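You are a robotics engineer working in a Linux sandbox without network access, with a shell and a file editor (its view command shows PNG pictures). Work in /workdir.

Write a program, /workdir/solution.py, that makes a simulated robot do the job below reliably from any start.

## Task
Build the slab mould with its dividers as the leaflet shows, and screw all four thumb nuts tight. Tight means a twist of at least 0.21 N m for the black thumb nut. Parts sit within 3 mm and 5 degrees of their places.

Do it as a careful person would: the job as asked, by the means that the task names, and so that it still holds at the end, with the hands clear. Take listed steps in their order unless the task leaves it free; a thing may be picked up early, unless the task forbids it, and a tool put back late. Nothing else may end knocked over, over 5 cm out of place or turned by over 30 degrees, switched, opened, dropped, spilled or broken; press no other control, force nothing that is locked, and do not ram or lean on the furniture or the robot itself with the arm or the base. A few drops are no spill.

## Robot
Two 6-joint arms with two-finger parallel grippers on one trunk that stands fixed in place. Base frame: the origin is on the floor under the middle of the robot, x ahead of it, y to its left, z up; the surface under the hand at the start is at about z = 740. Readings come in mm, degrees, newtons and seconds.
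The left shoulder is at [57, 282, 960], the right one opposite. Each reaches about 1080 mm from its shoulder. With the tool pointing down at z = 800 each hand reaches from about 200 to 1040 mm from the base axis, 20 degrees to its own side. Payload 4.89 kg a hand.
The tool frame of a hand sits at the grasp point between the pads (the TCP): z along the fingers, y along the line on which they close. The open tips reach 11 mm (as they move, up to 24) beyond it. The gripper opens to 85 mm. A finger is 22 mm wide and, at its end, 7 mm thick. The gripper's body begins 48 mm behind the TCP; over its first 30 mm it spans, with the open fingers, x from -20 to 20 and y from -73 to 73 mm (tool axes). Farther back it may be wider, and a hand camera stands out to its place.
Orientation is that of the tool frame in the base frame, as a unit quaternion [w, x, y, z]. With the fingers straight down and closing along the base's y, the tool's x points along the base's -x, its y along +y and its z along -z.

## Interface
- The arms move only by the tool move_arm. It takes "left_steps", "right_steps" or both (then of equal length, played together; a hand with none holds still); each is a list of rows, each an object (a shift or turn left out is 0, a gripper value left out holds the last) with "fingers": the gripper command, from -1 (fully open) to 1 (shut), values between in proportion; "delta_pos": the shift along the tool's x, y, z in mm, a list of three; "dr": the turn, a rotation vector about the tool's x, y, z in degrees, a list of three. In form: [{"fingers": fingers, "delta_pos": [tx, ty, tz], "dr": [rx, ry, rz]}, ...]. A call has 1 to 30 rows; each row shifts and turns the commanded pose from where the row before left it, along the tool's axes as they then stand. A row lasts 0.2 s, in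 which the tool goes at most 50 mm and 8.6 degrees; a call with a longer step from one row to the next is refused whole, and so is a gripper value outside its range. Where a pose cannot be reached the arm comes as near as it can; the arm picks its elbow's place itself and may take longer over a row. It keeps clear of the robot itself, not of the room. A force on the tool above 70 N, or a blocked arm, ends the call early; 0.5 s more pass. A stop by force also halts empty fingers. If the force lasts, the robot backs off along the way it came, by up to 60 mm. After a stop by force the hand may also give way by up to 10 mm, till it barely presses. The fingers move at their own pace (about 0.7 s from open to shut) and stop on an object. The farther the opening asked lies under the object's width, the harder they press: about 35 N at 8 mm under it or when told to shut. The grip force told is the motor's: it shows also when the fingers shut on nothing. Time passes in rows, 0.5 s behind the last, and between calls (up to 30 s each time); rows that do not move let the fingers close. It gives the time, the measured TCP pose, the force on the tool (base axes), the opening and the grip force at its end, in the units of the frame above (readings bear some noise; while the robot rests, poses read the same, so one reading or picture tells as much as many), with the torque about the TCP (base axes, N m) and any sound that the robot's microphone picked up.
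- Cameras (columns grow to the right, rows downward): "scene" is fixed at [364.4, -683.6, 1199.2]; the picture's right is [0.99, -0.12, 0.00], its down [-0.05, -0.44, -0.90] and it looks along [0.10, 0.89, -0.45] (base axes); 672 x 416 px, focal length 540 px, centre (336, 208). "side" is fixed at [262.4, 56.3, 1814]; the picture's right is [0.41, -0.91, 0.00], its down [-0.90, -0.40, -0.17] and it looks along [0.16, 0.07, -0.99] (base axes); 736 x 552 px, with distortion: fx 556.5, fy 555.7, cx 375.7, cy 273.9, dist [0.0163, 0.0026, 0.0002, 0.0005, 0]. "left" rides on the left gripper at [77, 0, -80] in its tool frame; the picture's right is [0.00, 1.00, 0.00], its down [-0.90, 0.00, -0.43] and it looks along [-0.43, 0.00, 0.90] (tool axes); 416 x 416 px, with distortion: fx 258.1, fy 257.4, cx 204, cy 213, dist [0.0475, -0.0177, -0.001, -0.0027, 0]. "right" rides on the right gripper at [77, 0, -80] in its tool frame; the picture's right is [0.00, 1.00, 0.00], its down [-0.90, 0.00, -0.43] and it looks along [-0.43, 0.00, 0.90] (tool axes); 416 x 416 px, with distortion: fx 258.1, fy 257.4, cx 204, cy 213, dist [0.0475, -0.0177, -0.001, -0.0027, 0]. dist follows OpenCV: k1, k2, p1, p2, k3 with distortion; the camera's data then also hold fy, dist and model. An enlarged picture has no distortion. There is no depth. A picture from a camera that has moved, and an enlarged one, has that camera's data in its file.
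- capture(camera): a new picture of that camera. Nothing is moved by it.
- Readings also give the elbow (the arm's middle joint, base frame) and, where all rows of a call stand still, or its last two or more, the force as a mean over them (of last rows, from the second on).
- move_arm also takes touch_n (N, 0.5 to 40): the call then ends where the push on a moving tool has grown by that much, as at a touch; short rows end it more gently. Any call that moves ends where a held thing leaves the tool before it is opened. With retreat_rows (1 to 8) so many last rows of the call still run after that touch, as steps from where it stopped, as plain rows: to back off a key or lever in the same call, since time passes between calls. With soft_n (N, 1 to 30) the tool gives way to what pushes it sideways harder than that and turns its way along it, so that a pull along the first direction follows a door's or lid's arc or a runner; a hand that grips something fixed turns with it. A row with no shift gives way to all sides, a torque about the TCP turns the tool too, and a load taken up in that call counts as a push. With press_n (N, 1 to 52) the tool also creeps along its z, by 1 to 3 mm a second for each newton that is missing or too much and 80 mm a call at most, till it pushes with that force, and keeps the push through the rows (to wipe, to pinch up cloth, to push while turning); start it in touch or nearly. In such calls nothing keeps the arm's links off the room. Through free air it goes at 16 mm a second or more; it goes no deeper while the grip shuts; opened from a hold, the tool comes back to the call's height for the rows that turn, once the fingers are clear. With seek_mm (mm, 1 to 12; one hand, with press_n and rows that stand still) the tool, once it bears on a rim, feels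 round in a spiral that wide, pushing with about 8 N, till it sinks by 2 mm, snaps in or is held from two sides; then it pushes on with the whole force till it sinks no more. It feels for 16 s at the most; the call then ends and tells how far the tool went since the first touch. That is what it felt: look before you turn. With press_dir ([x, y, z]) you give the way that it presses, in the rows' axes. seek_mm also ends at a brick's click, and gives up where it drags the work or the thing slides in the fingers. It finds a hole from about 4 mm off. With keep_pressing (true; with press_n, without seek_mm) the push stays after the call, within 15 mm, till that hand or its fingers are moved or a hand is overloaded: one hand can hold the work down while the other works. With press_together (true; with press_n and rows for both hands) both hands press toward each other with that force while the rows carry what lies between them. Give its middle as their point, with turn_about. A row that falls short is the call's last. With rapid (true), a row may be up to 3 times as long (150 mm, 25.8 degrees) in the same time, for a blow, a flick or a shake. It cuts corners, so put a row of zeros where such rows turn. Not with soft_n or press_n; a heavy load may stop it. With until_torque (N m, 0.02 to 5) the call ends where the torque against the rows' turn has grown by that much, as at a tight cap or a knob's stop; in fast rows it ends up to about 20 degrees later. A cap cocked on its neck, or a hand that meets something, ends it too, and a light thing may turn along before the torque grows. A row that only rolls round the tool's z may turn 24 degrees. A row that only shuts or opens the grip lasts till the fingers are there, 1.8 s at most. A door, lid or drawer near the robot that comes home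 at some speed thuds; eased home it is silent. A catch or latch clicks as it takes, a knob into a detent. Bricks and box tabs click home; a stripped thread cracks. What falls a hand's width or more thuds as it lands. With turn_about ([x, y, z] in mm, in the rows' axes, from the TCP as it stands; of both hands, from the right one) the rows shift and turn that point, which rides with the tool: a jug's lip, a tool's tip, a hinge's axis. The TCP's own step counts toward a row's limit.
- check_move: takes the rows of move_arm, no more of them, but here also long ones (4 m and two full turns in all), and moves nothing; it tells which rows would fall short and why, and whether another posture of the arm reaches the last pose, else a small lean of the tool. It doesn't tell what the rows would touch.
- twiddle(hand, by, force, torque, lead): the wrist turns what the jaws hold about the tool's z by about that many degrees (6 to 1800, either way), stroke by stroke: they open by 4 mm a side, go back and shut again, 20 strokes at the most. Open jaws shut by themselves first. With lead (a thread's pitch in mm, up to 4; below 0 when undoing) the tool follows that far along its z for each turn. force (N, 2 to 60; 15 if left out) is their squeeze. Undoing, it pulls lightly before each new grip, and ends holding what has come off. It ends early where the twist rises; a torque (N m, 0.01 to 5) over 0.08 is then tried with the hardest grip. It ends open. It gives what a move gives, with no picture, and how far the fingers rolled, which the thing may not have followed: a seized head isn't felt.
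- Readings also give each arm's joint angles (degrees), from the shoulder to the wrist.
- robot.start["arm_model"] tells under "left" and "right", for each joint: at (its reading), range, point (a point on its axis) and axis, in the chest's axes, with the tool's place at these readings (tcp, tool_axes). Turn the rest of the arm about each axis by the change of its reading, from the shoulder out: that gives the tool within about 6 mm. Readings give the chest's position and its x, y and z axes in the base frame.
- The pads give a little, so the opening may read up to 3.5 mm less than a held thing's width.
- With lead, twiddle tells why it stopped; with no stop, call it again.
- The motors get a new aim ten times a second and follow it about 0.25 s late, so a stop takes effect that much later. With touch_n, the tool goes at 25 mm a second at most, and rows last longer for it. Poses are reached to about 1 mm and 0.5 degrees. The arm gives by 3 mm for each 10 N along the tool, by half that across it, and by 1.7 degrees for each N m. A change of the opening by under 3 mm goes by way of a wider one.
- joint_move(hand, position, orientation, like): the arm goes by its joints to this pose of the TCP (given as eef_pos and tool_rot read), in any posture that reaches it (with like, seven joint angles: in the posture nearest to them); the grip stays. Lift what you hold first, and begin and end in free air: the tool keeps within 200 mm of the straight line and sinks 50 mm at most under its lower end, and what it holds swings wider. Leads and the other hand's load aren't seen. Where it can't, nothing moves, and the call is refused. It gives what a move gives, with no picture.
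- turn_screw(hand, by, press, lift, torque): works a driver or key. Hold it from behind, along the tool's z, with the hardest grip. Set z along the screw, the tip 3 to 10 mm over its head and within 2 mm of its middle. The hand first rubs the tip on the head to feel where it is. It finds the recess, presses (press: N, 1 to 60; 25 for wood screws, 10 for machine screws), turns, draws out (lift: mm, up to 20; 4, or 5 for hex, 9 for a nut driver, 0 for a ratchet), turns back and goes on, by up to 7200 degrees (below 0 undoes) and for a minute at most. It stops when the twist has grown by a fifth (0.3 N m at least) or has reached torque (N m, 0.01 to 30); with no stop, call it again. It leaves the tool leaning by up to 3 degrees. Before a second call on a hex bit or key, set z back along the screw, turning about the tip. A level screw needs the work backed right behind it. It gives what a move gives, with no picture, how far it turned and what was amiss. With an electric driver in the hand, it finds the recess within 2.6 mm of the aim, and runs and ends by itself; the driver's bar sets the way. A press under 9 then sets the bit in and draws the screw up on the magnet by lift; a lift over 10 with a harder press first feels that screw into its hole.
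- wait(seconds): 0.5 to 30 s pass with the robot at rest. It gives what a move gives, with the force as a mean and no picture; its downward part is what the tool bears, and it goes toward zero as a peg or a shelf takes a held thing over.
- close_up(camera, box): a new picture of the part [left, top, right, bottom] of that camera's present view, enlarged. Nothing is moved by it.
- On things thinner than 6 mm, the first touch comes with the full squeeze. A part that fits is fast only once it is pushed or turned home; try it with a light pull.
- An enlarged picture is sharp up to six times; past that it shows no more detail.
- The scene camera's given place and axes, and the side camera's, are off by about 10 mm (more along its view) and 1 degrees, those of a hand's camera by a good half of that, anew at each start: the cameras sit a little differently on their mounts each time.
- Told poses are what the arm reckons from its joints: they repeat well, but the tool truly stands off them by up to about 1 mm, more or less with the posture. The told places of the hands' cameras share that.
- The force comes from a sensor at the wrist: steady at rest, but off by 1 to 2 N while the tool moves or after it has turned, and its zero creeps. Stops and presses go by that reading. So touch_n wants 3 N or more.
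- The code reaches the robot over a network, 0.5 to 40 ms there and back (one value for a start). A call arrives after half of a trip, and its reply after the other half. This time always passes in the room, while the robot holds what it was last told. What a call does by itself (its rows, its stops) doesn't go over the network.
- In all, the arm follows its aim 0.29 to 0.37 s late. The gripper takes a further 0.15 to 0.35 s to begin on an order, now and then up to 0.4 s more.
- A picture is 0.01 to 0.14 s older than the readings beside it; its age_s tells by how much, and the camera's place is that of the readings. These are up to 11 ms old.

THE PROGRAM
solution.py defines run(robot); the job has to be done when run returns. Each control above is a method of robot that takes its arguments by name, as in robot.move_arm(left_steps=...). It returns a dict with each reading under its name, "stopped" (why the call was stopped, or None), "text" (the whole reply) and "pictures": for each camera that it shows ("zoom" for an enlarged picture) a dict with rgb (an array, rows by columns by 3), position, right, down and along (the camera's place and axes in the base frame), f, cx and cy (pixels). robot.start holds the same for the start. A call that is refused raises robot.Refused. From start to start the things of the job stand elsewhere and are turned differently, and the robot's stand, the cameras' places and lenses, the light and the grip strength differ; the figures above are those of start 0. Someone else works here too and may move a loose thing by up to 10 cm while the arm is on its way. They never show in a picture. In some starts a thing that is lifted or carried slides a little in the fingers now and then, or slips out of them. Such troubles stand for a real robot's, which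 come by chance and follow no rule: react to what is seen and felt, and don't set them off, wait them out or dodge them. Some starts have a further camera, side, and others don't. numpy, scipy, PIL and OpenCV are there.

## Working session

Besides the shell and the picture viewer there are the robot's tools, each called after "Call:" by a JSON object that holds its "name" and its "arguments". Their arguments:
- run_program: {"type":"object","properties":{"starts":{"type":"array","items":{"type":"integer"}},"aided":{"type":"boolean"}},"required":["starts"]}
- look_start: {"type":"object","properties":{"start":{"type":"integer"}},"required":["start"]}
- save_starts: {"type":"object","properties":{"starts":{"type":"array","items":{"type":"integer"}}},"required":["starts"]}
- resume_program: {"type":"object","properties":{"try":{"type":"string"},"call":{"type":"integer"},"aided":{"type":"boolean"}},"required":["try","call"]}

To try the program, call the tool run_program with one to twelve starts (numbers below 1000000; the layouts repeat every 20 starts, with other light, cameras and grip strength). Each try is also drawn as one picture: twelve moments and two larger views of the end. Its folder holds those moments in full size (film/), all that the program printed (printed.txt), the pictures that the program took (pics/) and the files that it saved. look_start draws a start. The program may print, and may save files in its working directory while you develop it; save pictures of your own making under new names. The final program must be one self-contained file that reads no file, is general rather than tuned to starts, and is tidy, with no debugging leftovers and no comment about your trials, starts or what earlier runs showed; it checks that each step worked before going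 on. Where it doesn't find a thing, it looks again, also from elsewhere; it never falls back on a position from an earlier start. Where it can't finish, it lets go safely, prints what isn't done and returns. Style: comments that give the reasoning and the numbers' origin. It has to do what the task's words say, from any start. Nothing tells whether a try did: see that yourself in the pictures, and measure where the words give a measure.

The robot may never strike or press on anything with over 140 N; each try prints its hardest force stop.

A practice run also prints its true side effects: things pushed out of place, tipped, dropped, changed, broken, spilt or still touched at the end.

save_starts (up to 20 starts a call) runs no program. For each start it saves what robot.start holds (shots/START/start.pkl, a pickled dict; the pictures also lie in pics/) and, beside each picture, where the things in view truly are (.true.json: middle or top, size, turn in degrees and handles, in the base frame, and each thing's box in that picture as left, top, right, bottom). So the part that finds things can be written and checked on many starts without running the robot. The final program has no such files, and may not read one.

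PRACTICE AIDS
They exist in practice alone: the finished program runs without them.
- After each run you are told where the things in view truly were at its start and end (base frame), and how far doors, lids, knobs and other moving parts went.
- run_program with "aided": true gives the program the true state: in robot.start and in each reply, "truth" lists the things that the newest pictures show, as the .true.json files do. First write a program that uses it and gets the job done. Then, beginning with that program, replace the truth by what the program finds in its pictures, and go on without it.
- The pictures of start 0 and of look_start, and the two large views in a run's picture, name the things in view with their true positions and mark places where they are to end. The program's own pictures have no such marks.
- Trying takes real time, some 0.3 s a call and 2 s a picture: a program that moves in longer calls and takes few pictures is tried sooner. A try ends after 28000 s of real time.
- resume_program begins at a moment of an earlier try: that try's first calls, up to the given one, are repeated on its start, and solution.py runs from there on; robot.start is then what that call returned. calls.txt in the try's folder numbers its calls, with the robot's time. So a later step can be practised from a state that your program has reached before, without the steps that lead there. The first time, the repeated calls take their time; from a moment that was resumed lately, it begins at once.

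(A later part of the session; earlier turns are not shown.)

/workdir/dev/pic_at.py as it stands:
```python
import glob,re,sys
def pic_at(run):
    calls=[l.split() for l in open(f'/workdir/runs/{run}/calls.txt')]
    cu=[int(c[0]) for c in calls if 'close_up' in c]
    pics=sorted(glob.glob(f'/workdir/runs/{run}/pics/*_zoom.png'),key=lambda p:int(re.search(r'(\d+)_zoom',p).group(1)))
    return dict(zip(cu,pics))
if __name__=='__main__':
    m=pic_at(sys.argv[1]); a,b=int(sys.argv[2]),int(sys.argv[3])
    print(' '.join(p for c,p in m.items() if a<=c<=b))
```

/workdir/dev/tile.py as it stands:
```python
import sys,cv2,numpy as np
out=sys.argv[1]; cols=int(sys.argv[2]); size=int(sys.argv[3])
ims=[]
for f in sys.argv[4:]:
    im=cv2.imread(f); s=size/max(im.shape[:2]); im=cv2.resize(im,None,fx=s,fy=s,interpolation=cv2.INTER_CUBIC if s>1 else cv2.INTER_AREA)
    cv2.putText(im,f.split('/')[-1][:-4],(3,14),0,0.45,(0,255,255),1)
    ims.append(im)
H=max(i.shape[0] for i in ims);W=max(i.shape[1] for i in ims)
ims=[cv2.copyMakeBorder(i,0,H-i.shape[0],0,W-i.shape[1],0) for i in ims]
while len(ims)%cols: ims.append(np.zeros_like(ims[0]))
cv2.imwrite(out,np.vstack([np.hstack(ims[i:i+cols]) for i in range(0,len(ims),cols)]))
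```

```bash
cd /workdir; for s in 6 7 54 5; do echo "--- $s"; grep -v "told\|^  File\|^    \|align\|stopped" runs/032_start$s/log.txt | cut -c1-200; done
```

```text
--- 6
mould [537.15 24.92 757.00 | 82.96 0.00 0.00] along 1.00 across 1.00 g 0.72
calib [-0.16 -0.90 1.48 | 0.16 0.37 0.14] [535.59 28.17 758.24 | 82.92 0.00 0.00] 0.090 0
missed by [-0.20 0.20 -1.90 | -0.11 0.11 0.23]
mould [528.63 25.78 758.24 | 82.88 0.00 0.00] along 1.00 across 1.00 g -1.19
calib [6.80 10.71 -3.64 | -0.21 -0.39 0.33] [535.40 29.10 756.99 | 82.99 0.00 0.00] 0.097 0
guesses thumb nut [(1.0, 358.0, -86.0, 759.0), (1.0, 342.0, -144.0, 759.0), (1.0, 408.0, -264.0, 759.0), (0.99, 428.0, 246.0, 759.0), (0.3, 452.0, -316.0, 759.0)]
inspect thumb nut [428.00 246.00 757.99 | 0.00 0.00 0.00] -> [429.00 247.00 757.99 | 0.00 0.00 0.00] [0.99]
  nut [428.35 246.60 757.99 | 0.00 0.00 0.00] along 1.00 across 1.00 g -0.01
  boss [428.35 246.60 757.99 | 0.00 0.00 0.00] along 0.00 across 0.00 g 0.00
  sight [3.69 0.58 0.00 | -0.00 0.00 0.00] 0.85 0.71 g 0.07 gap 37.6
  sight [3.95 -0.44 -0.00 | 0.00 0.00 -0.00] 0.83 0.98 g 0.10 gap 28.9
  in hand [-0.65 -0.44 -11.71 | 0.11 0.00 0.00]
missed by [-1.77 1.55 -0.96 | 0.24 0.21 -0.16]
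  in hand [0.14 0.00 -2.06 | 0.00 0.08 0.00]
  in hand [-0.55 0.00 -6.60 | 0.00 -0.04 0.00]
LAID upturned thumb nut [428.35 246.60 757.99 | 0.00 0.00 0.00]
inspect thumb nut [428.98 246.26 757.99 | -19.92 0.00 0.00] -> [429.98 245.76 757.99 | 0.00 0.00 0.00] [0.99]
  nut [429.45 245.57 757.99 | 0.00 0.00 0.00] along 1.00 across 1.00 g -0.27
  boss [430.53 245.75 757.99 | 0.00 0.00 0.00] along 0.50 across 0.22 g 0.12
FOUND thumb nut [429.45 245.57 757.99 | 0.00 0.00 0.00] call 195
  sight [0.13 0.62 0.00 | 0.00 0.00 0.00] 0.42 0.52 g 0.17 gap 36.8
Traceback (most recent call last):
<run_path>.Trouble: the thumb nut is no longer where it was seen

--- 7
mould [464.38 135.31 757.00 | 96.26 0.00 0.00] along 1.00 across 1.00 g 1.23
calib [-3.21 -0.08 5.69 | -0.40 0.27 -0.62] [470.90 132.02 758.21 | 96.73 0.00 0.00] 0.107 0
mould [474.27 127.81 758.21 | 96.66 0.00 0.00] along 1.00 across 1.00 g -1.01
calib [1.52 -2.56 -3.98 | -0.01 0.22 0.22] [468.94 131.23 756.79 | 96.74 0.00 0.00] 0.075 0
guesses thumb nut [(1.0, 324.0, -122.0, 759.0), (1.0, 326.0, -64.0, 759.0), (1.0, 312.0, 72.0, 759.0), (1.0, 326.0, -200.0, 759.0)]
inspect thumb nut [312.00 72.00 757.79 | 0.00 0.00 0.00] -> [310.00 73.00 757.79 | 0.00 0.00 0.00] [0.99, 0.1]
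  nut [309.48 72.70 757.79 | 0.00 0.00 0.00] along 1.00 across 1.00 g -0.01
  boss [309.48 72.70 757.79 | 0.00 0.00 0.00] along 0.00 across 0.00 g 0.00
  sight [0.43 -0.52 0.00 | -0.00 0.00 -0.00] 0.83 0.71 g -0.01 gap 36.7
  sight [0.64 -0.01 0.00 | -0.00 0.00 0.00] 0.85 1.00 g 0.01 gap 28.3
  in hand [-0.02 -0.01 -12.01 | 0.23 0.00 0.00]
missed by [1.00 1.48 0.28 | 0.14 0.10 -0.12]
  in hand [0.63 0.00 -2.41 | 0.00 -0.10 0.00]
LAID thumb nut on its rim [309.48 72.70 757.79 | 0.00 0.00 0.00]
missed by [-2.20 -1.10 -1.70 | -0.34 0.00 0.23]
!!TRUE new place black thumb nut [307.0, 73.0, 754.0] yaw -90.0 tilt 90 call 185 t 219.0
inspect thumb nut [309.42 73.00 757.79 | 0.11 0.00 0.00] -> [307.42 74.00 757.79 | 0.00 0.00 0.00] [0.09, 0.83]
  nut [307.97 78.10 757.79 | 0.00 0.00 0.00] along 0.04 across 0.42 g -0.21
  rim [308.28 72.96 768.79 | 0.15 0.00 0.00] along 1.00 across 0.84 g 0.11 [np.float64(1.84), np.float64(1.84), np.float64(0.5), np.float64(0.62), np.float64(0.59), np.float64(0.81), np.float64(0.81),
FOUND thumb nut on its rim [308.28 72.96 768.79 | 0.15 0.00 0.00] call 186
== tumbled thumb nut on its rim left [308.28 72.96 768.79 | 0.15 0.00 0.00] [0.00 0.00 2.00 | 0.00 0.00 0.00]
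  in hand [-0.62 0.00 -2.11 | 0.00 0.11 0.00]
missed by [-2.18 0.03 -0.66 | 0.11 0.04 -0.08]
  TRUE in hand [ -3.5   0.6 -16.3  45. ] zext 38.0 call 206
  sight [1.50 0.25 0.00 | -0.00 0.00 0.00] 0.77 1.00 g -0.01 gap 28.3
  in hand [0.07 0.24 -12.21 | -0.26 0.02 0.00]
missed by [-1.60 0.00 1.40 | 0.11 -0.23 -0.00]
missed by [0.80 1.40 -1.90 | 0.23 -0.00 0.23]
inspect thumb nut [485.08 0.22 774.79 | 130.20 0.00 0.00] -> [481.58 1.22 774.79 | 0.00 0.00 0.00] [0.89]
  nut [482.13 1.72 774.79 | 0.00 0.00 0.00] along 0.83 across 0.69 g 0.03
  rim [483.74 2.16 785.79 | -167.73 0.00 0.00] along 0.41 across 0.62 g -0.27 [np.float64(0.69), np.float64(0.81), np.float64(0.81), np.float64(0.75), np.float64(0.97), np.float64(0.66), np.float64(0.
inspect thumb nut [326.00 -64.00 757.79 | 0.00 0.00 0.00] -> [322.50 -66.00 757.79 | 0.00 0.00 0.00] [0.61, 0.97, 0.12, -1.21]
  nut [322.61 -65.49 757.79 | 0.00 0.00 0.00] along 1.00 across 1.00 g -0.01
  boss [322.61 -65.49 757.79 | 0.00 0.00 0.00] along 0.00 across 0.00 g 0.00
FOUND thumb nut [322.61 -65.49 757.79 | 0.00 0.00 0.00] call 230
  sight [0.53 -0.19 0.00 | -0.00 0.00 0.00] 0.88 0.75 g -0.01 gap 36.7
  sight [0.96 -0.01 -0.00 | 0.00 0.00 -0.00] 0.85 0.98 g 0.04 gap 29.3
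  in hand [-0.19 -0.01 -12.51 | 0.11 -0.00 0.00]
CASE DONE 0
inspect thumb nut [324.00 -122.00 757.79 | 0.00 0.00 0.00] -> [320.50 -122.50 757.79 | 0.00 0.00 0.00] [0.98, 0.48, -1.16, -0.53, -1.15]
  nut [320.75 -123.24 757.79 | 0.00 0.00 0.00] along 1.00 across 1.00 g -0.02
  boss [320.75 -123.24 757.79 | 0.00 0.00 0.00] along 0.00 across 0.00 g 0.00
  sight [0.89 -0.30 -0.00 | -0.00 0.00 0.00] 0.85 0.69 g 0.00 gap 36.7
  sight [0.70 -0.02 0.00 | -0.00 0.00 0.00] 0.88 0.98 g 0.01 gap 29.3
  in hand [0.25 -0.02 -12.41 | 0.00 0.00 0.00]
missed by [0.60 -1.72 0.49 | -0.36 -0.08 0.03]
  in hand [0.32 0.00 -1.94 | 0.00 -0.10 0.00]
  in hand [-0.32 0.00 -7.28 | 0.00 -0.04 0.00]
LAID upturned thumb nut [320.75 -123.24 757.79 | 0.00 0.00 0.00]
inspect thumb nut [320.57 -123.31 757.79 | -0.00 0.00 0.00] -> [320.07 -123.81 757.79 | 0.00 0.00 0.00] [0.49, 0.99, -0.52]
  nut [319.13 -122.88 757.79 | 0.00 0.00 0.00] along 1.00 across 1.00 g -0.27
  boss [319.95 -123.29 757.79 | 0.00 0.00 0.00] along 0.50 across 0.39 g 0.17
FOUND thumb nut [319.13 -122.88 757.79 | 0.00 0.00 0.00] call 299
  sight [-3.43 -0.16 0.00 | 0.00 0.00 -0.00] 0.54 0.54 g 0.05 gap 36.5
Traceback (most recent call last):
<run_path>.Trouble: the thumb nut is no longer where it was seen

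--- 54
mould [489.31 134.29 757.00 | 90.28 0.00 0.00] along 1.00 across 1.00 g -1.24
calib [2.29 -6.99 -12.64 | -0.41 -0.15 0.03] [477.70 135.14 757.81 | 90.58 0.00 0.00] 0.097 0
mould [474.07 133.52 757.81 | 90.34 0.00 0.00] along 1.00 across 1.00 g 0.21
calib [1.19 -1.32 1.71 | -0.31 0.21 -0.51] [476.63 135.82 757.27 | 90.69 0.00 0.00] 0.071 0
missed by [0.39 -0.00 -1.95 | 0.01 0.05 0.11]
guesses thumb nut [(1.0, 308.0, -168.0, 759.0), (1.0, 304.0, -72.0, 759.0), (1.0, 278.0, -4.0, 759.0), (0.97, 230.0, 88.0, 759.0)]
inspect thumb nut [230.00 88.00 758.27 | 0.00 0.00 0.00] -> [226.50 89.00 758.27 | 0.00 0.00 0.00] [0.32, 0.96, -0.17]
  nut [225.14 89.74 758.27 | 0.00 0.00 0.00] along 1.00 across 1.00 g -0.01
  boss [225.14 89.74 758.27 | 0.00 0.00 0.00] along 0.00 across 0.00 g 0.00
  sight [-0.20 -0.46 0.00 | -0.00 0.00 -0.00] 1.00 0.96 g -0.00 gap 37.2
  sight [-0.06 0.12 -0.00 | -0.00 0.00 0.00] 1.00 1.00 g -0.01 gap 28.8
  in hand [0.34 0.12 -12.24 | 0.00 0.00 0.00]
  in hand [-0.49 0.00 -2.46 | 0.00 0.05 0.00]
  in hand [0.49 0.00 -6.81 | 0.00 0.19 0.00]
missed by [2.00 0.20 1.10 | 0.11 0.11 -0.11]
LAID upturned thumb nut [225.14 89.74 758.27 | 0.00 0.00 0.00]
inspect thumb nut [225.10 89.91 758.27 | 40.13 0.00 0.00] -> [226.10 89.41 758.27 | 0.00 0.00 0.00] [0.3, 0.96, -0.19]
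  nut [224.64 89.88 758.27 | 0.00 0.00 0.00] along 1.00 across 1.00 g -0.27
  boss [225.55 89.80 758.27 | 0.00 0.00 0.00] along 0.50 across 0.39 g 0.17
FOUND thumb nut [224.64 89.88 758.27 | 0.00 0.00 0.00] call 205
  sight [-4.03 -0.24 0.00 | -0.00 0.00 0.00] 0.54 0.54 g 0.09 gap 37.7
Traceback (most recent call last):
<run_path>.Trouble: the thumb nut is no longer where it was seen

--- 5
mould [592.95 134.47 757.00 | 83.90 0.00 0.00] along 1.00 across 1.00 g 1.27
calib [0.59 6.55 11.07 | 0.29 0.27 0.56] [596.83 136.21 757.66 | 83.64 0.00 0.00] 0.095 0
mould [600.41 135.71 757.66 | 83.46 0.00 0.00] along 1.00 across 1.00 g -1.21
calib [-2.93 1.92 -7.32 | -0.15 0.58 0.51] [596.78 136.49 756.40 | 83.76 0.00 0.00] 0.071 0
guesses thumb nut [(1.0, 366.0, -194.0, 759.0), (0.99, 706.0, -60.0, 759.0), (0.99, 364.0, -12.0, 759.0), (0.99, 422.0, -8.0, 759.0), (0.32, 620.0, -218.0, 759.0)]
inspect thumb nut [422.00 -8.00 757.40 | 0.00 0.00 0.00] -> [423.00 -7.00 757.40 | 0.00 0.00 0.00] [0.99, 0.04]
  nut [422.15 -6.72 757.40 | 0.00 0.00 0.00] along 1.00 across 1.00 g -0.01
  boss [422.15 -6.72 757.40 | 0.00 0.00 0.00] along 0.00 across 0.00 g 0.00
  sight [0.28 0.17 0.00 | 0.00 0.00 -0.00] 0.85 0.79 g -0.01 gap 37.6
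  sight [0.31 0.34 0.00 | 0.00 0.00 0.00] 0.85 0.96 g -0.01 gap 29.3
  in hand [-0.03 0.34 -11.40 | -0.23 -0.12 0.00]
  in hand [0.12 0.00 -1.61 | 0.00 0.08 0.00]
LAID thumb nut on its rim [422.15 -6.72 757.40 | 0.00 0.00 0.00]
missed by [-1.80 0.90 1.40 | -0.23 -0.00 -0.23]
!!TRUE new place black thumb nut [419.0, -7.0, 755.0] yaw 50.0 tilt 90 call 186 t 229.0
inspect thumb nut [422.49 -6.48 757.40 | -39.99 0.00 0.00] -> [420.49 -6.98 757.40 | 0.00 0.00 0.00] [0.75]
  nut [421.52 -10.43 757.40 | 0.00 0.00 0.00] along 0.38 across 0.38 g -0.18
  rim [420.99 -8.79 768.40 | -40.63 0.00 0.00] along 0.94 across 0.81 g -0.04 [np.float64(0.59), np.float64(0.66), np.float64(0.59), np.float64(0.81), np.float64(0.81), np.float64(0.44), np.float64(0.
FOUND thumb nut on its rim [420.99 -8.79 768.40 | -40.63 0.00 0.00] call 187
== tumbled thumb nut on its rim left [420.99 -8.79 768.40 | -40.63 0.00 0.00] [0.00 0.00 2.00 | 0.00 0.00 0.00]
missed by [-0.86 1.63 0.00 | 0.14 -0.04 -0.11]
  in hand [-0.64 0.00 -1.50 | 0.00 0.07 0.00]
  TRUE in hand [ -3.1  -0.7 -15.1  45. ] zext 38.0 call 209
  sight [0.55 0.02 0.00 | -0.00 0.00 0.00] 0.73 0.96 g 0.05 gap 28.3
  in hand [-0.10 0.02 -12.53 | 0.09 -0.21 0.00]
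missed by [1.35 -0.75 -0.95 | -0.42 -0.15 -0.26]
missed by [-2.30 -1.10 1.90 | 0.34 0.11 0.34]
inspect thumb nut [582.19 4.72 774.40 | 39.97 0.00 0.00] -> [581.69 4.22 774.40 | 0.00 0.00 0.00] [0.93]
  nut [581.70 4.73 774.40 | 0.00 0.00 0.00] along 0.90 across 0.98 g 0.21
  boss [581.70 4.73 774.40 | 0.00 0.00 0.00] along 0.00 across 0.00 g 0.00
FOUND thumb nut [581.70 4.73 774.40 | 0.00 0.00 0.00] call 229
missed by [-0.40 0.07 1.90 | 0.00 -0.11 -0.11]
  sight [0.58 0.44 0.00 | -0.00 0.00 -0.00] 0.79 0.75 g -0.01 gap 37.6
  sight [0.66 0.44 -0.00 | -0.00 0.00 0.00] 0.90 0.96 g 0.02 gap 29.3
  in hand [-0.12 0.44 -11.50 | -0.23 0.11 0.00]
CASE DONE 0
inspect thumb nut [364.00 -12.00 757.40 | 0.00 0.00 0.00] -> [365.00 -11.00 757.40 | 0.00 0.00 0.00] [0.99, -0.51]
  nut [364.42 -11.08 757.40 | 0.00 0.00 0.00] along 1.00 across 1.00 g 0.01
  boss [364.42 -11.08 757.40 | 0.00 0.00 0.00] along 0.00 across 0.00 g 0.00
missed by [-1.02 1.48 -0.10 | -0.23 0.23 0.23]
  sight [0.46 0.44 0.00 | 0.00 0.00 -0.00] 0.81 0.69 g -0.01 gap 36.9
  sight [0.59 0.37 0.00 | 0.00 0.00 -0.00] 0.85 0.98 g 0.00 gap 29.3
  in hand [-0.53 0.37 -12.00 | -0.11 0.23 -0.00]
missed by [1.40 -1.35 -0.75 | 0.07 0.10 0.03]
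  in hand [0.22 0.00 -2.41 | 0.00 0.15 0.00]
  in hand [-0.36 0.00 -8.01 | 0.00 0.04 0.00]
LAID upturned thumb nut [364.42 -11.08 757.40 | 0.00 0.00 0.00]
inspect thumb nut [364.63 -11.62 757.40 | 60.00 0.00 0.00] -> [364.13 -12.12 757.40 | 0.00 0.00 0.00] [0.98, -0.52]
  nut [364.62 -11.89 757.40 | 0.00 0.00 0.00] along 1.00 across 1.00 g -0.27
  boss [365.55 -12.25 757.40 | 0.00 0.00 0.00] along 0.50 across 0.22 g 0.12
FOUND thumb nut [364.62 -11.89 757.40 | 0.00 0.00 0.00] call 304
  sight [0.15 0.43 0.00 | -0.00 0.00 0.00] 0.38 0.50 g -0.06 gap 37.2
Traceback (most recent call last):
<run_path>.Trouble: the thumb nut is no longer where it was seen
```

```bash
cd /workdir && for s in 6 54; do echo "--- $s"; grep "told" runs/032_start$s/log.txt | awk 'NR%5==2' | cut -c1-170; done
```

```text
--- 6
  told right [514.40 27.90 1076.50 | -7.11 -0.34 0.02] [ 0.48 -0.13  0.87] [0.50 -0.06 0.87 | 0.06 -0.00 -0.11] 
  told right [557.90 25.00 899.80 | -7.11 -0.23 0.01] [ 0.12 -0.63  0.51] [0.20 -0.61 0.51 | 0.06 -0.07 -0.10] 
  told right [485.80 34.80 950.30 | -7.12 -19.96 0.09] [ 0.37 -0.36  1.06] [0.75 -0.31 0.85 | 0.11 -0.15 -0.05] 
  told right [571.30 44.30 927.40 | 22.69 9.83 -0.02] [ 0.3  -0.38  0.4 ] [0.06 -0.46 0.42 | 0.08 -0.07 -0.07] 
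  told right [541.90 48.00 909.30 | 73.17 -0.02 -0.16] [ 0.12 -0.49  0.19] [-0.43 -0.26 0.19 | 0.10 0.10 -0.13] 
  told right [530.20 11.70 1059.20 | 73.17 0.14 -0.18] [ 0.24 -0.53  0.56] [-0.44 -0.39 0.55 | 0.05 -0.03 -0.08] 
  told right [599.00 141.80 963.10 | -7.04 13.81 0.07] [ 0.27 -0.45  0.61] [0.17 -0.41 0.67 | 0.04 -0.08 -0.19] 
  told right [569.20 -96.60 962.50 | -7.04 13.81 0.07] [ 0.65 -0.3   0.39] [0.57 -0.22 0.54 | 0.06 -0.06 -0.18] 
  told right [535.10 45.80 1058.90 | -87.08 -0.25 0.07] [ 0.54 -0.91  0.61] [0.94 0.50 0.61 | 0.07 -0.06 0.08] 
  told right [537.40 8.20 909.00 | -87.08 -0.25 0.07] [ 0.33 -0.69  0.49] [0.70 0.30 0.49 | 0.05 -0.04 0.08] 
  told left [604.40 28.10 1067.00 | -0.01 12.05 -0.12] [-3.15 -0.14 -1.26] [-2.82 -0.14 -1.89 | 0.09 -0.15 -0.07] 
  told left [506.40 28.60 1077.70 | -7.11 0.01 0.23] [-2.55  0.03 -1.79] [-2.53 -0.29 -1.79 | 0.08 -0.09 -0.11] 
  told left [549.60 21.80 888.80 | -7.11 0.01 0.23] [-2.65 -0.24 -1.7 ] [-2.60 -0.57 -1.69 | 0.08 -0.09 -0.09] 
  told left [477.40 29.50 940.40 | -7.22 -20.08 -0.00] [-2.17 -0.04 -2.96] [-3.04 -0.31 -2.04 | 0.14 -0.14 -0.05] 
  told left [562.20 34.60 918.00 | 22.92 10.11 -0.18] [-2.76 -1.65 -1.39] [-2.89 -0.44 -1.93 | 0.02 -0.07 -0.11] 
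  told left [545.00 37.50 898.80 | 72.91 -0.09 -0.07] [-0.73 -3.39 -1.75] [-3.46 -0.29 -1.74 | 0.06 0.05 -0.09] 
  told left [534.10 2.30 1048.40 | 72.91 -0.09 -0.07] [-0.63 -3.11 -2.07] [-3.16 -0.31 -2.07 | 0.06 0.07 -0.09] 
  told left [588.00 137.00 955.20 | -7.15 13.93 0.05] [-3.12  0.05 -1.04] [-2.76 -0.34 -1.76 | 0.04 -0.14 -0.10] 
  told left [557.80 -101.30 954.70 | -7.15 13.93 0.05] [-2.92  0.05 -1.15] [-2.55 -0.31 -1.81 | 0.04 -0.14 -0.10] 
  told left [527.80 53.40 1048.40 | -87.25 0.16 0.00] [ 0.22  2.77 -1.77] [-2.76 0.36 -1.78 | 0.12 -0.18 0.11] 
  told left [530.10 16.90 898.30 | -87.25 0.16 0.00] [ 0.24  2.67 -1.86] [-2.65 0.36 -1.87 | 0.14 -0.19 0.10] 
  told right [708.20 -134.30 1068.10 | 0.20 11.93 -0.32] [ 0.39 -0.5   0.24] [0.34 -0.50 0.31 | 0.06 -0.12 -0.09] 
--- 54
  told right [467.00 133.70 1077.20 | 0.23 0.23 0.00] [-0.02  0.58  0.58] [-0.02 0.58 0.58 | -0.03 -0.14 0.01] 
  told right [512.60 133.10 890.00 | 0.23 0.23 0.00] [0.07 0.51 0.58] [0.07 0.51 0.58 | -0.02 -0.14 0.02] 
  told right [439.00 132.60 940.50 | 0.20 -20.17 0.20] [0.08 0.47 0.71] [0.33 0.47 0.64 | 0.02 -0.15 0.02] 
  told right [519.70 158.00 915.30 | 30.04 10.05 0.20] [0.46 0.22 0.81] [0.36 -0.03 0.88 | -0.09 -0.10 -0.05] 
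  told right [486.00 165.50 899.80 | 80.34 -0.01 -0.16] [-0.12  0.47  0.54] [0.44 0.19 0.54 | -0.08 -0.02 -0.10] 
  told right [478.80 128.70 1049.60 | 80.34 -0.01 -0.16] [-0.05  0.47  0.54] [0.46 0.13 0.54 | -0.08 -0.01 -0.08] 
  told right [512.40 220.90 950.60 | 0.25 14.25 0.15] [0.23 0.55 0.63] [0.07 0.55 0.67 | -0.09 -0.23 -0.05] 
  told right [535.50 12.80 950.90 | 0.25 14.25 0.15] [-0.26  0.67  0.74] [-0.43 0.67 0.65 | -0.06 -0.24 -0.06] 
  told right [474.20 139.70 1049.50 | -79.77 -0.10 0.23] [0.01 0.36 0.52] [-0.35 0.08 0.52 | -0.07 0.02 0.07] 
  told right [481.20 103.90 899.40 | -79.77 -0.10 0.23] [-0.11  0.46  0.72] [-0.47 -0.03 0.72 | -0.07 0.02 0.05] 
  told left [546.20 134.90 1066.70 | -0.01 11.82 -0.12] [ 0.17  0.45 -0.49] [0.27 0.45 -0.44 | -0.04 -0.18 -0.02] 
  told left [451.00 134.10 1077.40 | 0.34 -0.11 -0.11] [ 0.42  0.5  -0.29] [0.42 0.50 -0.29 | -0.06 -0.12 0.06] 
  told left [498.60 134.10 899.00 | 0.34 -0.11 -0.11] [ 0.02  0.27 -0.08] [0.02 0.27 -0.08 | -0.06 -0.12 0.04] 
  told left [426.70 134.30 950.20 | 0.26 -20.04 -0.16] [ 0.01  0.83 -0.15] [-0.04 0.83 -0.15 | -0.02 -0.07 0.02] 
  told left [510.90 155.10 926.70 | 30.26 10.17 -0.22] [ 0.11  0.47 -0.21] [0.36 0.35 -0.15 | -0.02 -0.21 0.01] 
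  told left [481.60 155.60 909.30 | 80.34 -0.01 -0.16] [ 0.11  0.6  -0.02] [0.61 -0.01 -0.02 | -0.04 -0.04 -0.15] 
  told left [475.10 117.90 1059.50 | 80.34 -0.01 -0.16] [-0.2   0.52 -0.31] [0.48 0.29 -0.31 | -0.03 -0.05 -0.15] 
  told left [524.80 254.70 963.80 | 0.25 14.14 0.15] [ 0.11  0.73 -0.42] [0.22 0.73 -0.38 | 0.06 -0.17 -0.07] 
  told left [526.80 15.20 963.00 | 0.25 14.14 0.15] [-0.01  0.45 -0.13] [0.02 0.45 -0.13 | 0.07 -0.15 -0.06] 
  told left [473.10 152.90 1059.90 | -79.61 0.16 0.01] [ 0.13  0.07 -0.38] [-0.05 0.14 -0.38 | 0.01 -0.10 0.09] 
  told left [479.60 116.30 909.90 | -79.61 0.16 0.01] [ 0.06  0.34 -0.24] [-0.32 0.12 -0.24 | -0.00 -0.13 0.12] 
  told right [696.90 -28.00 1054.90 | 0.01 12.05 0.12] [0.13 0.56 0.6 ] [0.01 0.56 0.61 | -0.01 -0.20 0.00] 
```

```bash
cd /workdir && cat dev/t_calib.py; python3 dev/tile.py view/nuts.png 4 300 runs/032_start6/pics/195_zoom.png runs/032_start7/pics/299_zoom.png runs/032_start54/pics/205_zoom.png runs/032_start5/pics/304_zoom.png runs/032_start5/pics/229_zoom.png $(python3 dev/pic_at.py 032_start7 222 227 | tr ' ' '\n' | tail -2) runs/032_start7/pics/230_zoom.png runs/032_start5/pics/209_zoom.png runs/032_start7/pics/206_zoom.png $(ls runs/032_start54/pics/*zoom.png | tail -1) $(ls runs/032_start5/pics/*zoom.png | tail -1)
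```

```text
import sys,glob,json,re
sys.path.insert(0,'/workdir/dev')
src=''.join(open('/workdir/src/'+f).read() for f in ('a_geometry.py','b_kit.py','c_vision.py','d_fit.py','e_hand.py','f_job.py'))
exec(src)
from PIL import Image
def pics(run):
    for p in sorted(glob.glob(run+'/pics/*_zoom.png'),key=lambda p:int(re.search(r'(\d+)_zoom',p).group(1))):
        d=json.load(open(p[:-3]+'json')); d['rgb']=np.array(Image.open(p).convert('RGB')); d['path']=p; yield d
if __name__=='__main__':
    it=pics(sys.argv[1]); p=next(it); g=white_balance(p['rgb'],np.ones(3)); mount=np.eye(4)
    v=View(p,mount,g); guess=Plan([v],757,MAP_LOW,MAP_HIGH,2.0).liner()
    mould=Fit([v],guess,LINER_OUTLINE,"liner",LEVEL,search=8,reach=5).pose
    S=[]
    for k in range(10):
        p=next(it); g=white_balance(p['rgb'],g)
        rough=Fit([View(p,mount,g)],mould,LINER_OUTLINE,"liner",LEVEL_AND_HEIGHT,search=12,reach=7)
        views=[View(next(it),mount,g) for _ in range(4)]
        fit=Fit(views,rough.pose,LINER_OUTLINE,"liner",range(6),reach=3)
        for view,rows,spots in fit.matches: S.append((view.told,rows,apply(inv(view.camera),spots)))
        print(k,p['path'][-12:],'rough',show(inv(mould)@rough.pose),'%.2f %.2f'%(rough.along,rough.across),'fit',show(inv(rough.pose)@fit.pose),'%.2f %.2f'%(fit.along,fit.across),[len(r) for _,r,_ in fit.matches])
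        mount,mould,miss=solve_mount(S,mount,mould)
        print('    ',show(mount),show(mould),round(miss,3))[ WARN:0@0.021] global loadsave.cpp:275 findDecoder imread_('runs/032_start6/pics/195_zoom.png'): can't open/read file: check file path/integrity
Traceback (most recent call last):
  File "/workdir/dev/tile.py", line 5, in <module>
    im=cv2.imread(f); s=size/max(im.shape[:2]); im=cv2.resize(im,None,fx=s,fy=s,interpolation=cv2.INTER_CUBIC if s>1 else cv2.INTER_AREA)
                                 ^^^^^^^^
AttributeError: 'NoneType' object has no attribute 'shape'
```

View /workdir/view/nuts.png

```text
The path /workdir/view/nuts.png does not exist. Please provide a valid path.
```

```bash
cd /workdir && ls runs/032_start6/pics/*zoom.png | tail -4; tail -12 runs/032_start6/calls.txt; cat dev/pic_at.py; for s in 7 5 54; do ls runs/032_start$s/pics/*zoom.png | tail -22 | xargs -n1 basename | tr '\n' ' '; echo; done
```

```text
runs/032_start6/pics/180_zoom.png
runs/032_start6/pics/223_zoom.png
runs/032_start6/pics/224_zoom.png
runs/032_start6/pics/230_zoom.png
189 235.8 s move_arm
190 237.9 s move_arm
191 240.6 s move_arm
192 240.7 s check_move
193 243.2 s move_arm
194 243.2 s close_up
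195 243.4 s close_up
196 243.6 s check_move
197 245.9 s move_arm
198 250.4 s move_arm
199 251.8 s move_arm
200 251.8 s close_up
import glob,re,sys
def pic_at(run):
    calls=[l.split() for l in open(f'/workdir/runs/{run}/calls.txt')]
    cu=[int(c[0]) for c in calls if 'close_up' in c]
    pics=sorted(glob.glob(f'/workdir/runs/{run}/pics/*_zoom.png'),key=lambda p:int(re.search(r'(\d+)_zoom',p).group(1)))
    return dict(zip(cu,pics))
if __name__=='__main__':
    m=pic_at(sys.argv[1]); a,b=int(sys.argv[2]),int(sys.argv[3])
    print(' '.join(p for c,p in m.items() if a<=c<=b))
158_zoom.png 160_zoom.png 165_zoom.png 166_zoom.png 172_zoom.png 176_zoom.png 210_zoom.png 211_zoom.png 234_zoom.png 256_zoom.png 257_zoom.png 261_zoom.png 262_zoom.png 267_zoom.png 273_zoom.png 286_zoom.png 287_zoom.png 292_zoom.png 299_zoom.png 336_zoom.png 337_zoom.png 343_zoom.png 
154_zoom.png 157_zoom.png 159_zoom.png 161_zoom.png 166_zoom.png 167_zoom.png 173_zoom.png 178_zoom.png 213_zoom.png 214_zoom.png 239_zoom.png 261_zoom.png 262_zoom.png 268_zoom.png 273_zoom.png 286_zoom.png 287_zoom.png 293_zoom.png 298_zoom.png 343_zoom.png 344_zoom.png 349_zoom.png 
133_zoom.png 134_zoom.png 136_zoom.png 137_zoom.png 138_zoom.png 139_zoom.png 140_zoom.png 143_zoom.png 145_zoom.png 148_zoom.png 150_zoom.png 154_zoom.png 157_zoom.png 159_zoom.png 163_zoom.png 168_zoom.png 169_zoom.png 175_zoom.png 184_zoom.png 234_zoom.png 235_zoom.png 240_zoom.png 
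```

```bash
cd /workdir && r=runs/032_start; python3 dev/tile.py view/nuts.png 4 300 ${r}6/pics/224_zoom.png ${r}7/pics/337_zoom.png ${r}54/pics/235_zoom.png ${r}5/pics/344_zoom.png ${r}5/pics/262_zoom.png ${r}7/pics/257_zoom.png ${r}7/pics/262_zoom.png ${r}7/pics/211_zoom.png ${r}5/pics/239_zoom.png ${r}7/pics/234_zoom.png ${r}54/pics/240_zoom.png ${r}5/pics/349_zoom.png
```

```text
(no output)
```

View /workdir/view/nuts.png

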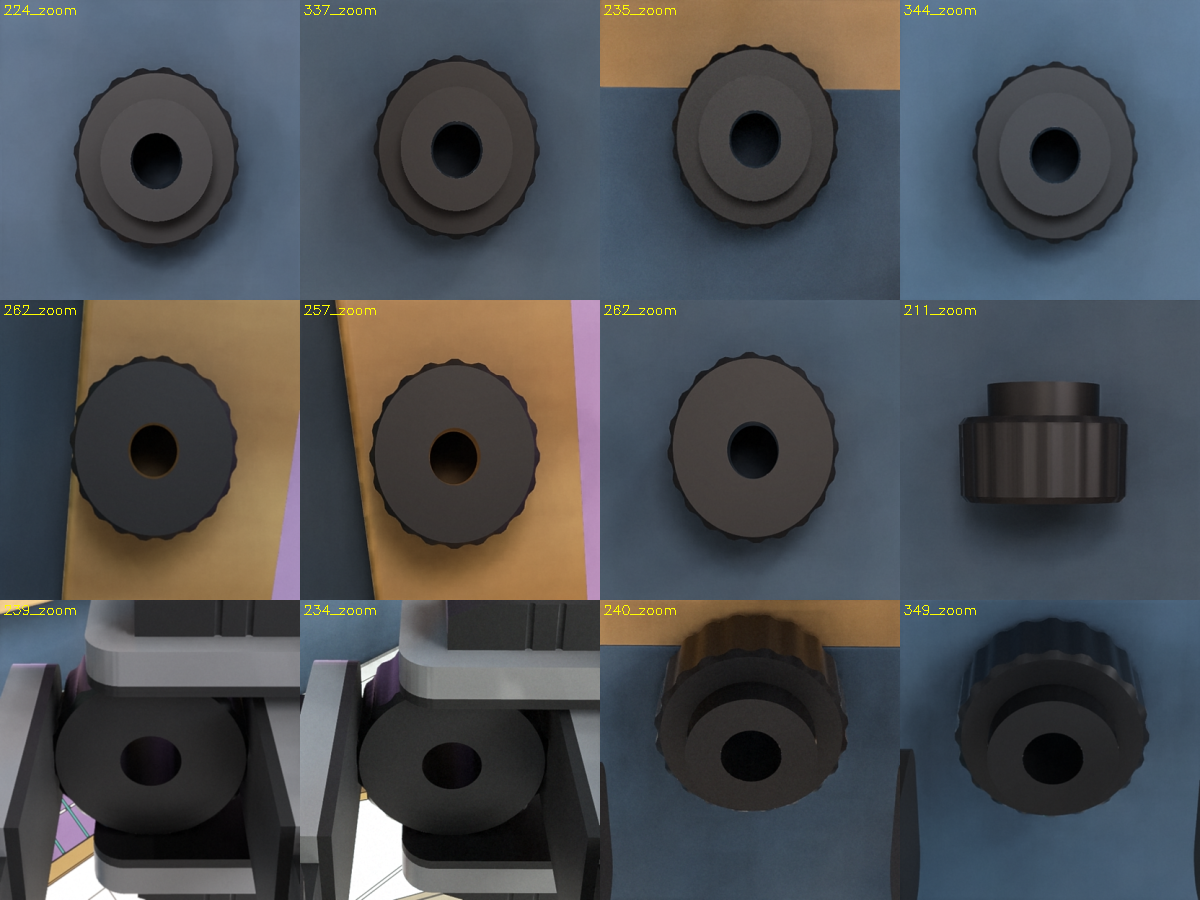

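```bash
cd /workdir && wc -l src/*.py && cat dev/cfg.json
```

```text
   97 src/a_geometry.py
  119 src/b_kit.py
  191 src/c_vision.py
  182 src/d_fit.py
  236 src/e_hand.py
 1013 src/f_job.py
 1838 total
{"exec":"/workdir/dev/x_nut3.py","told":true}
```

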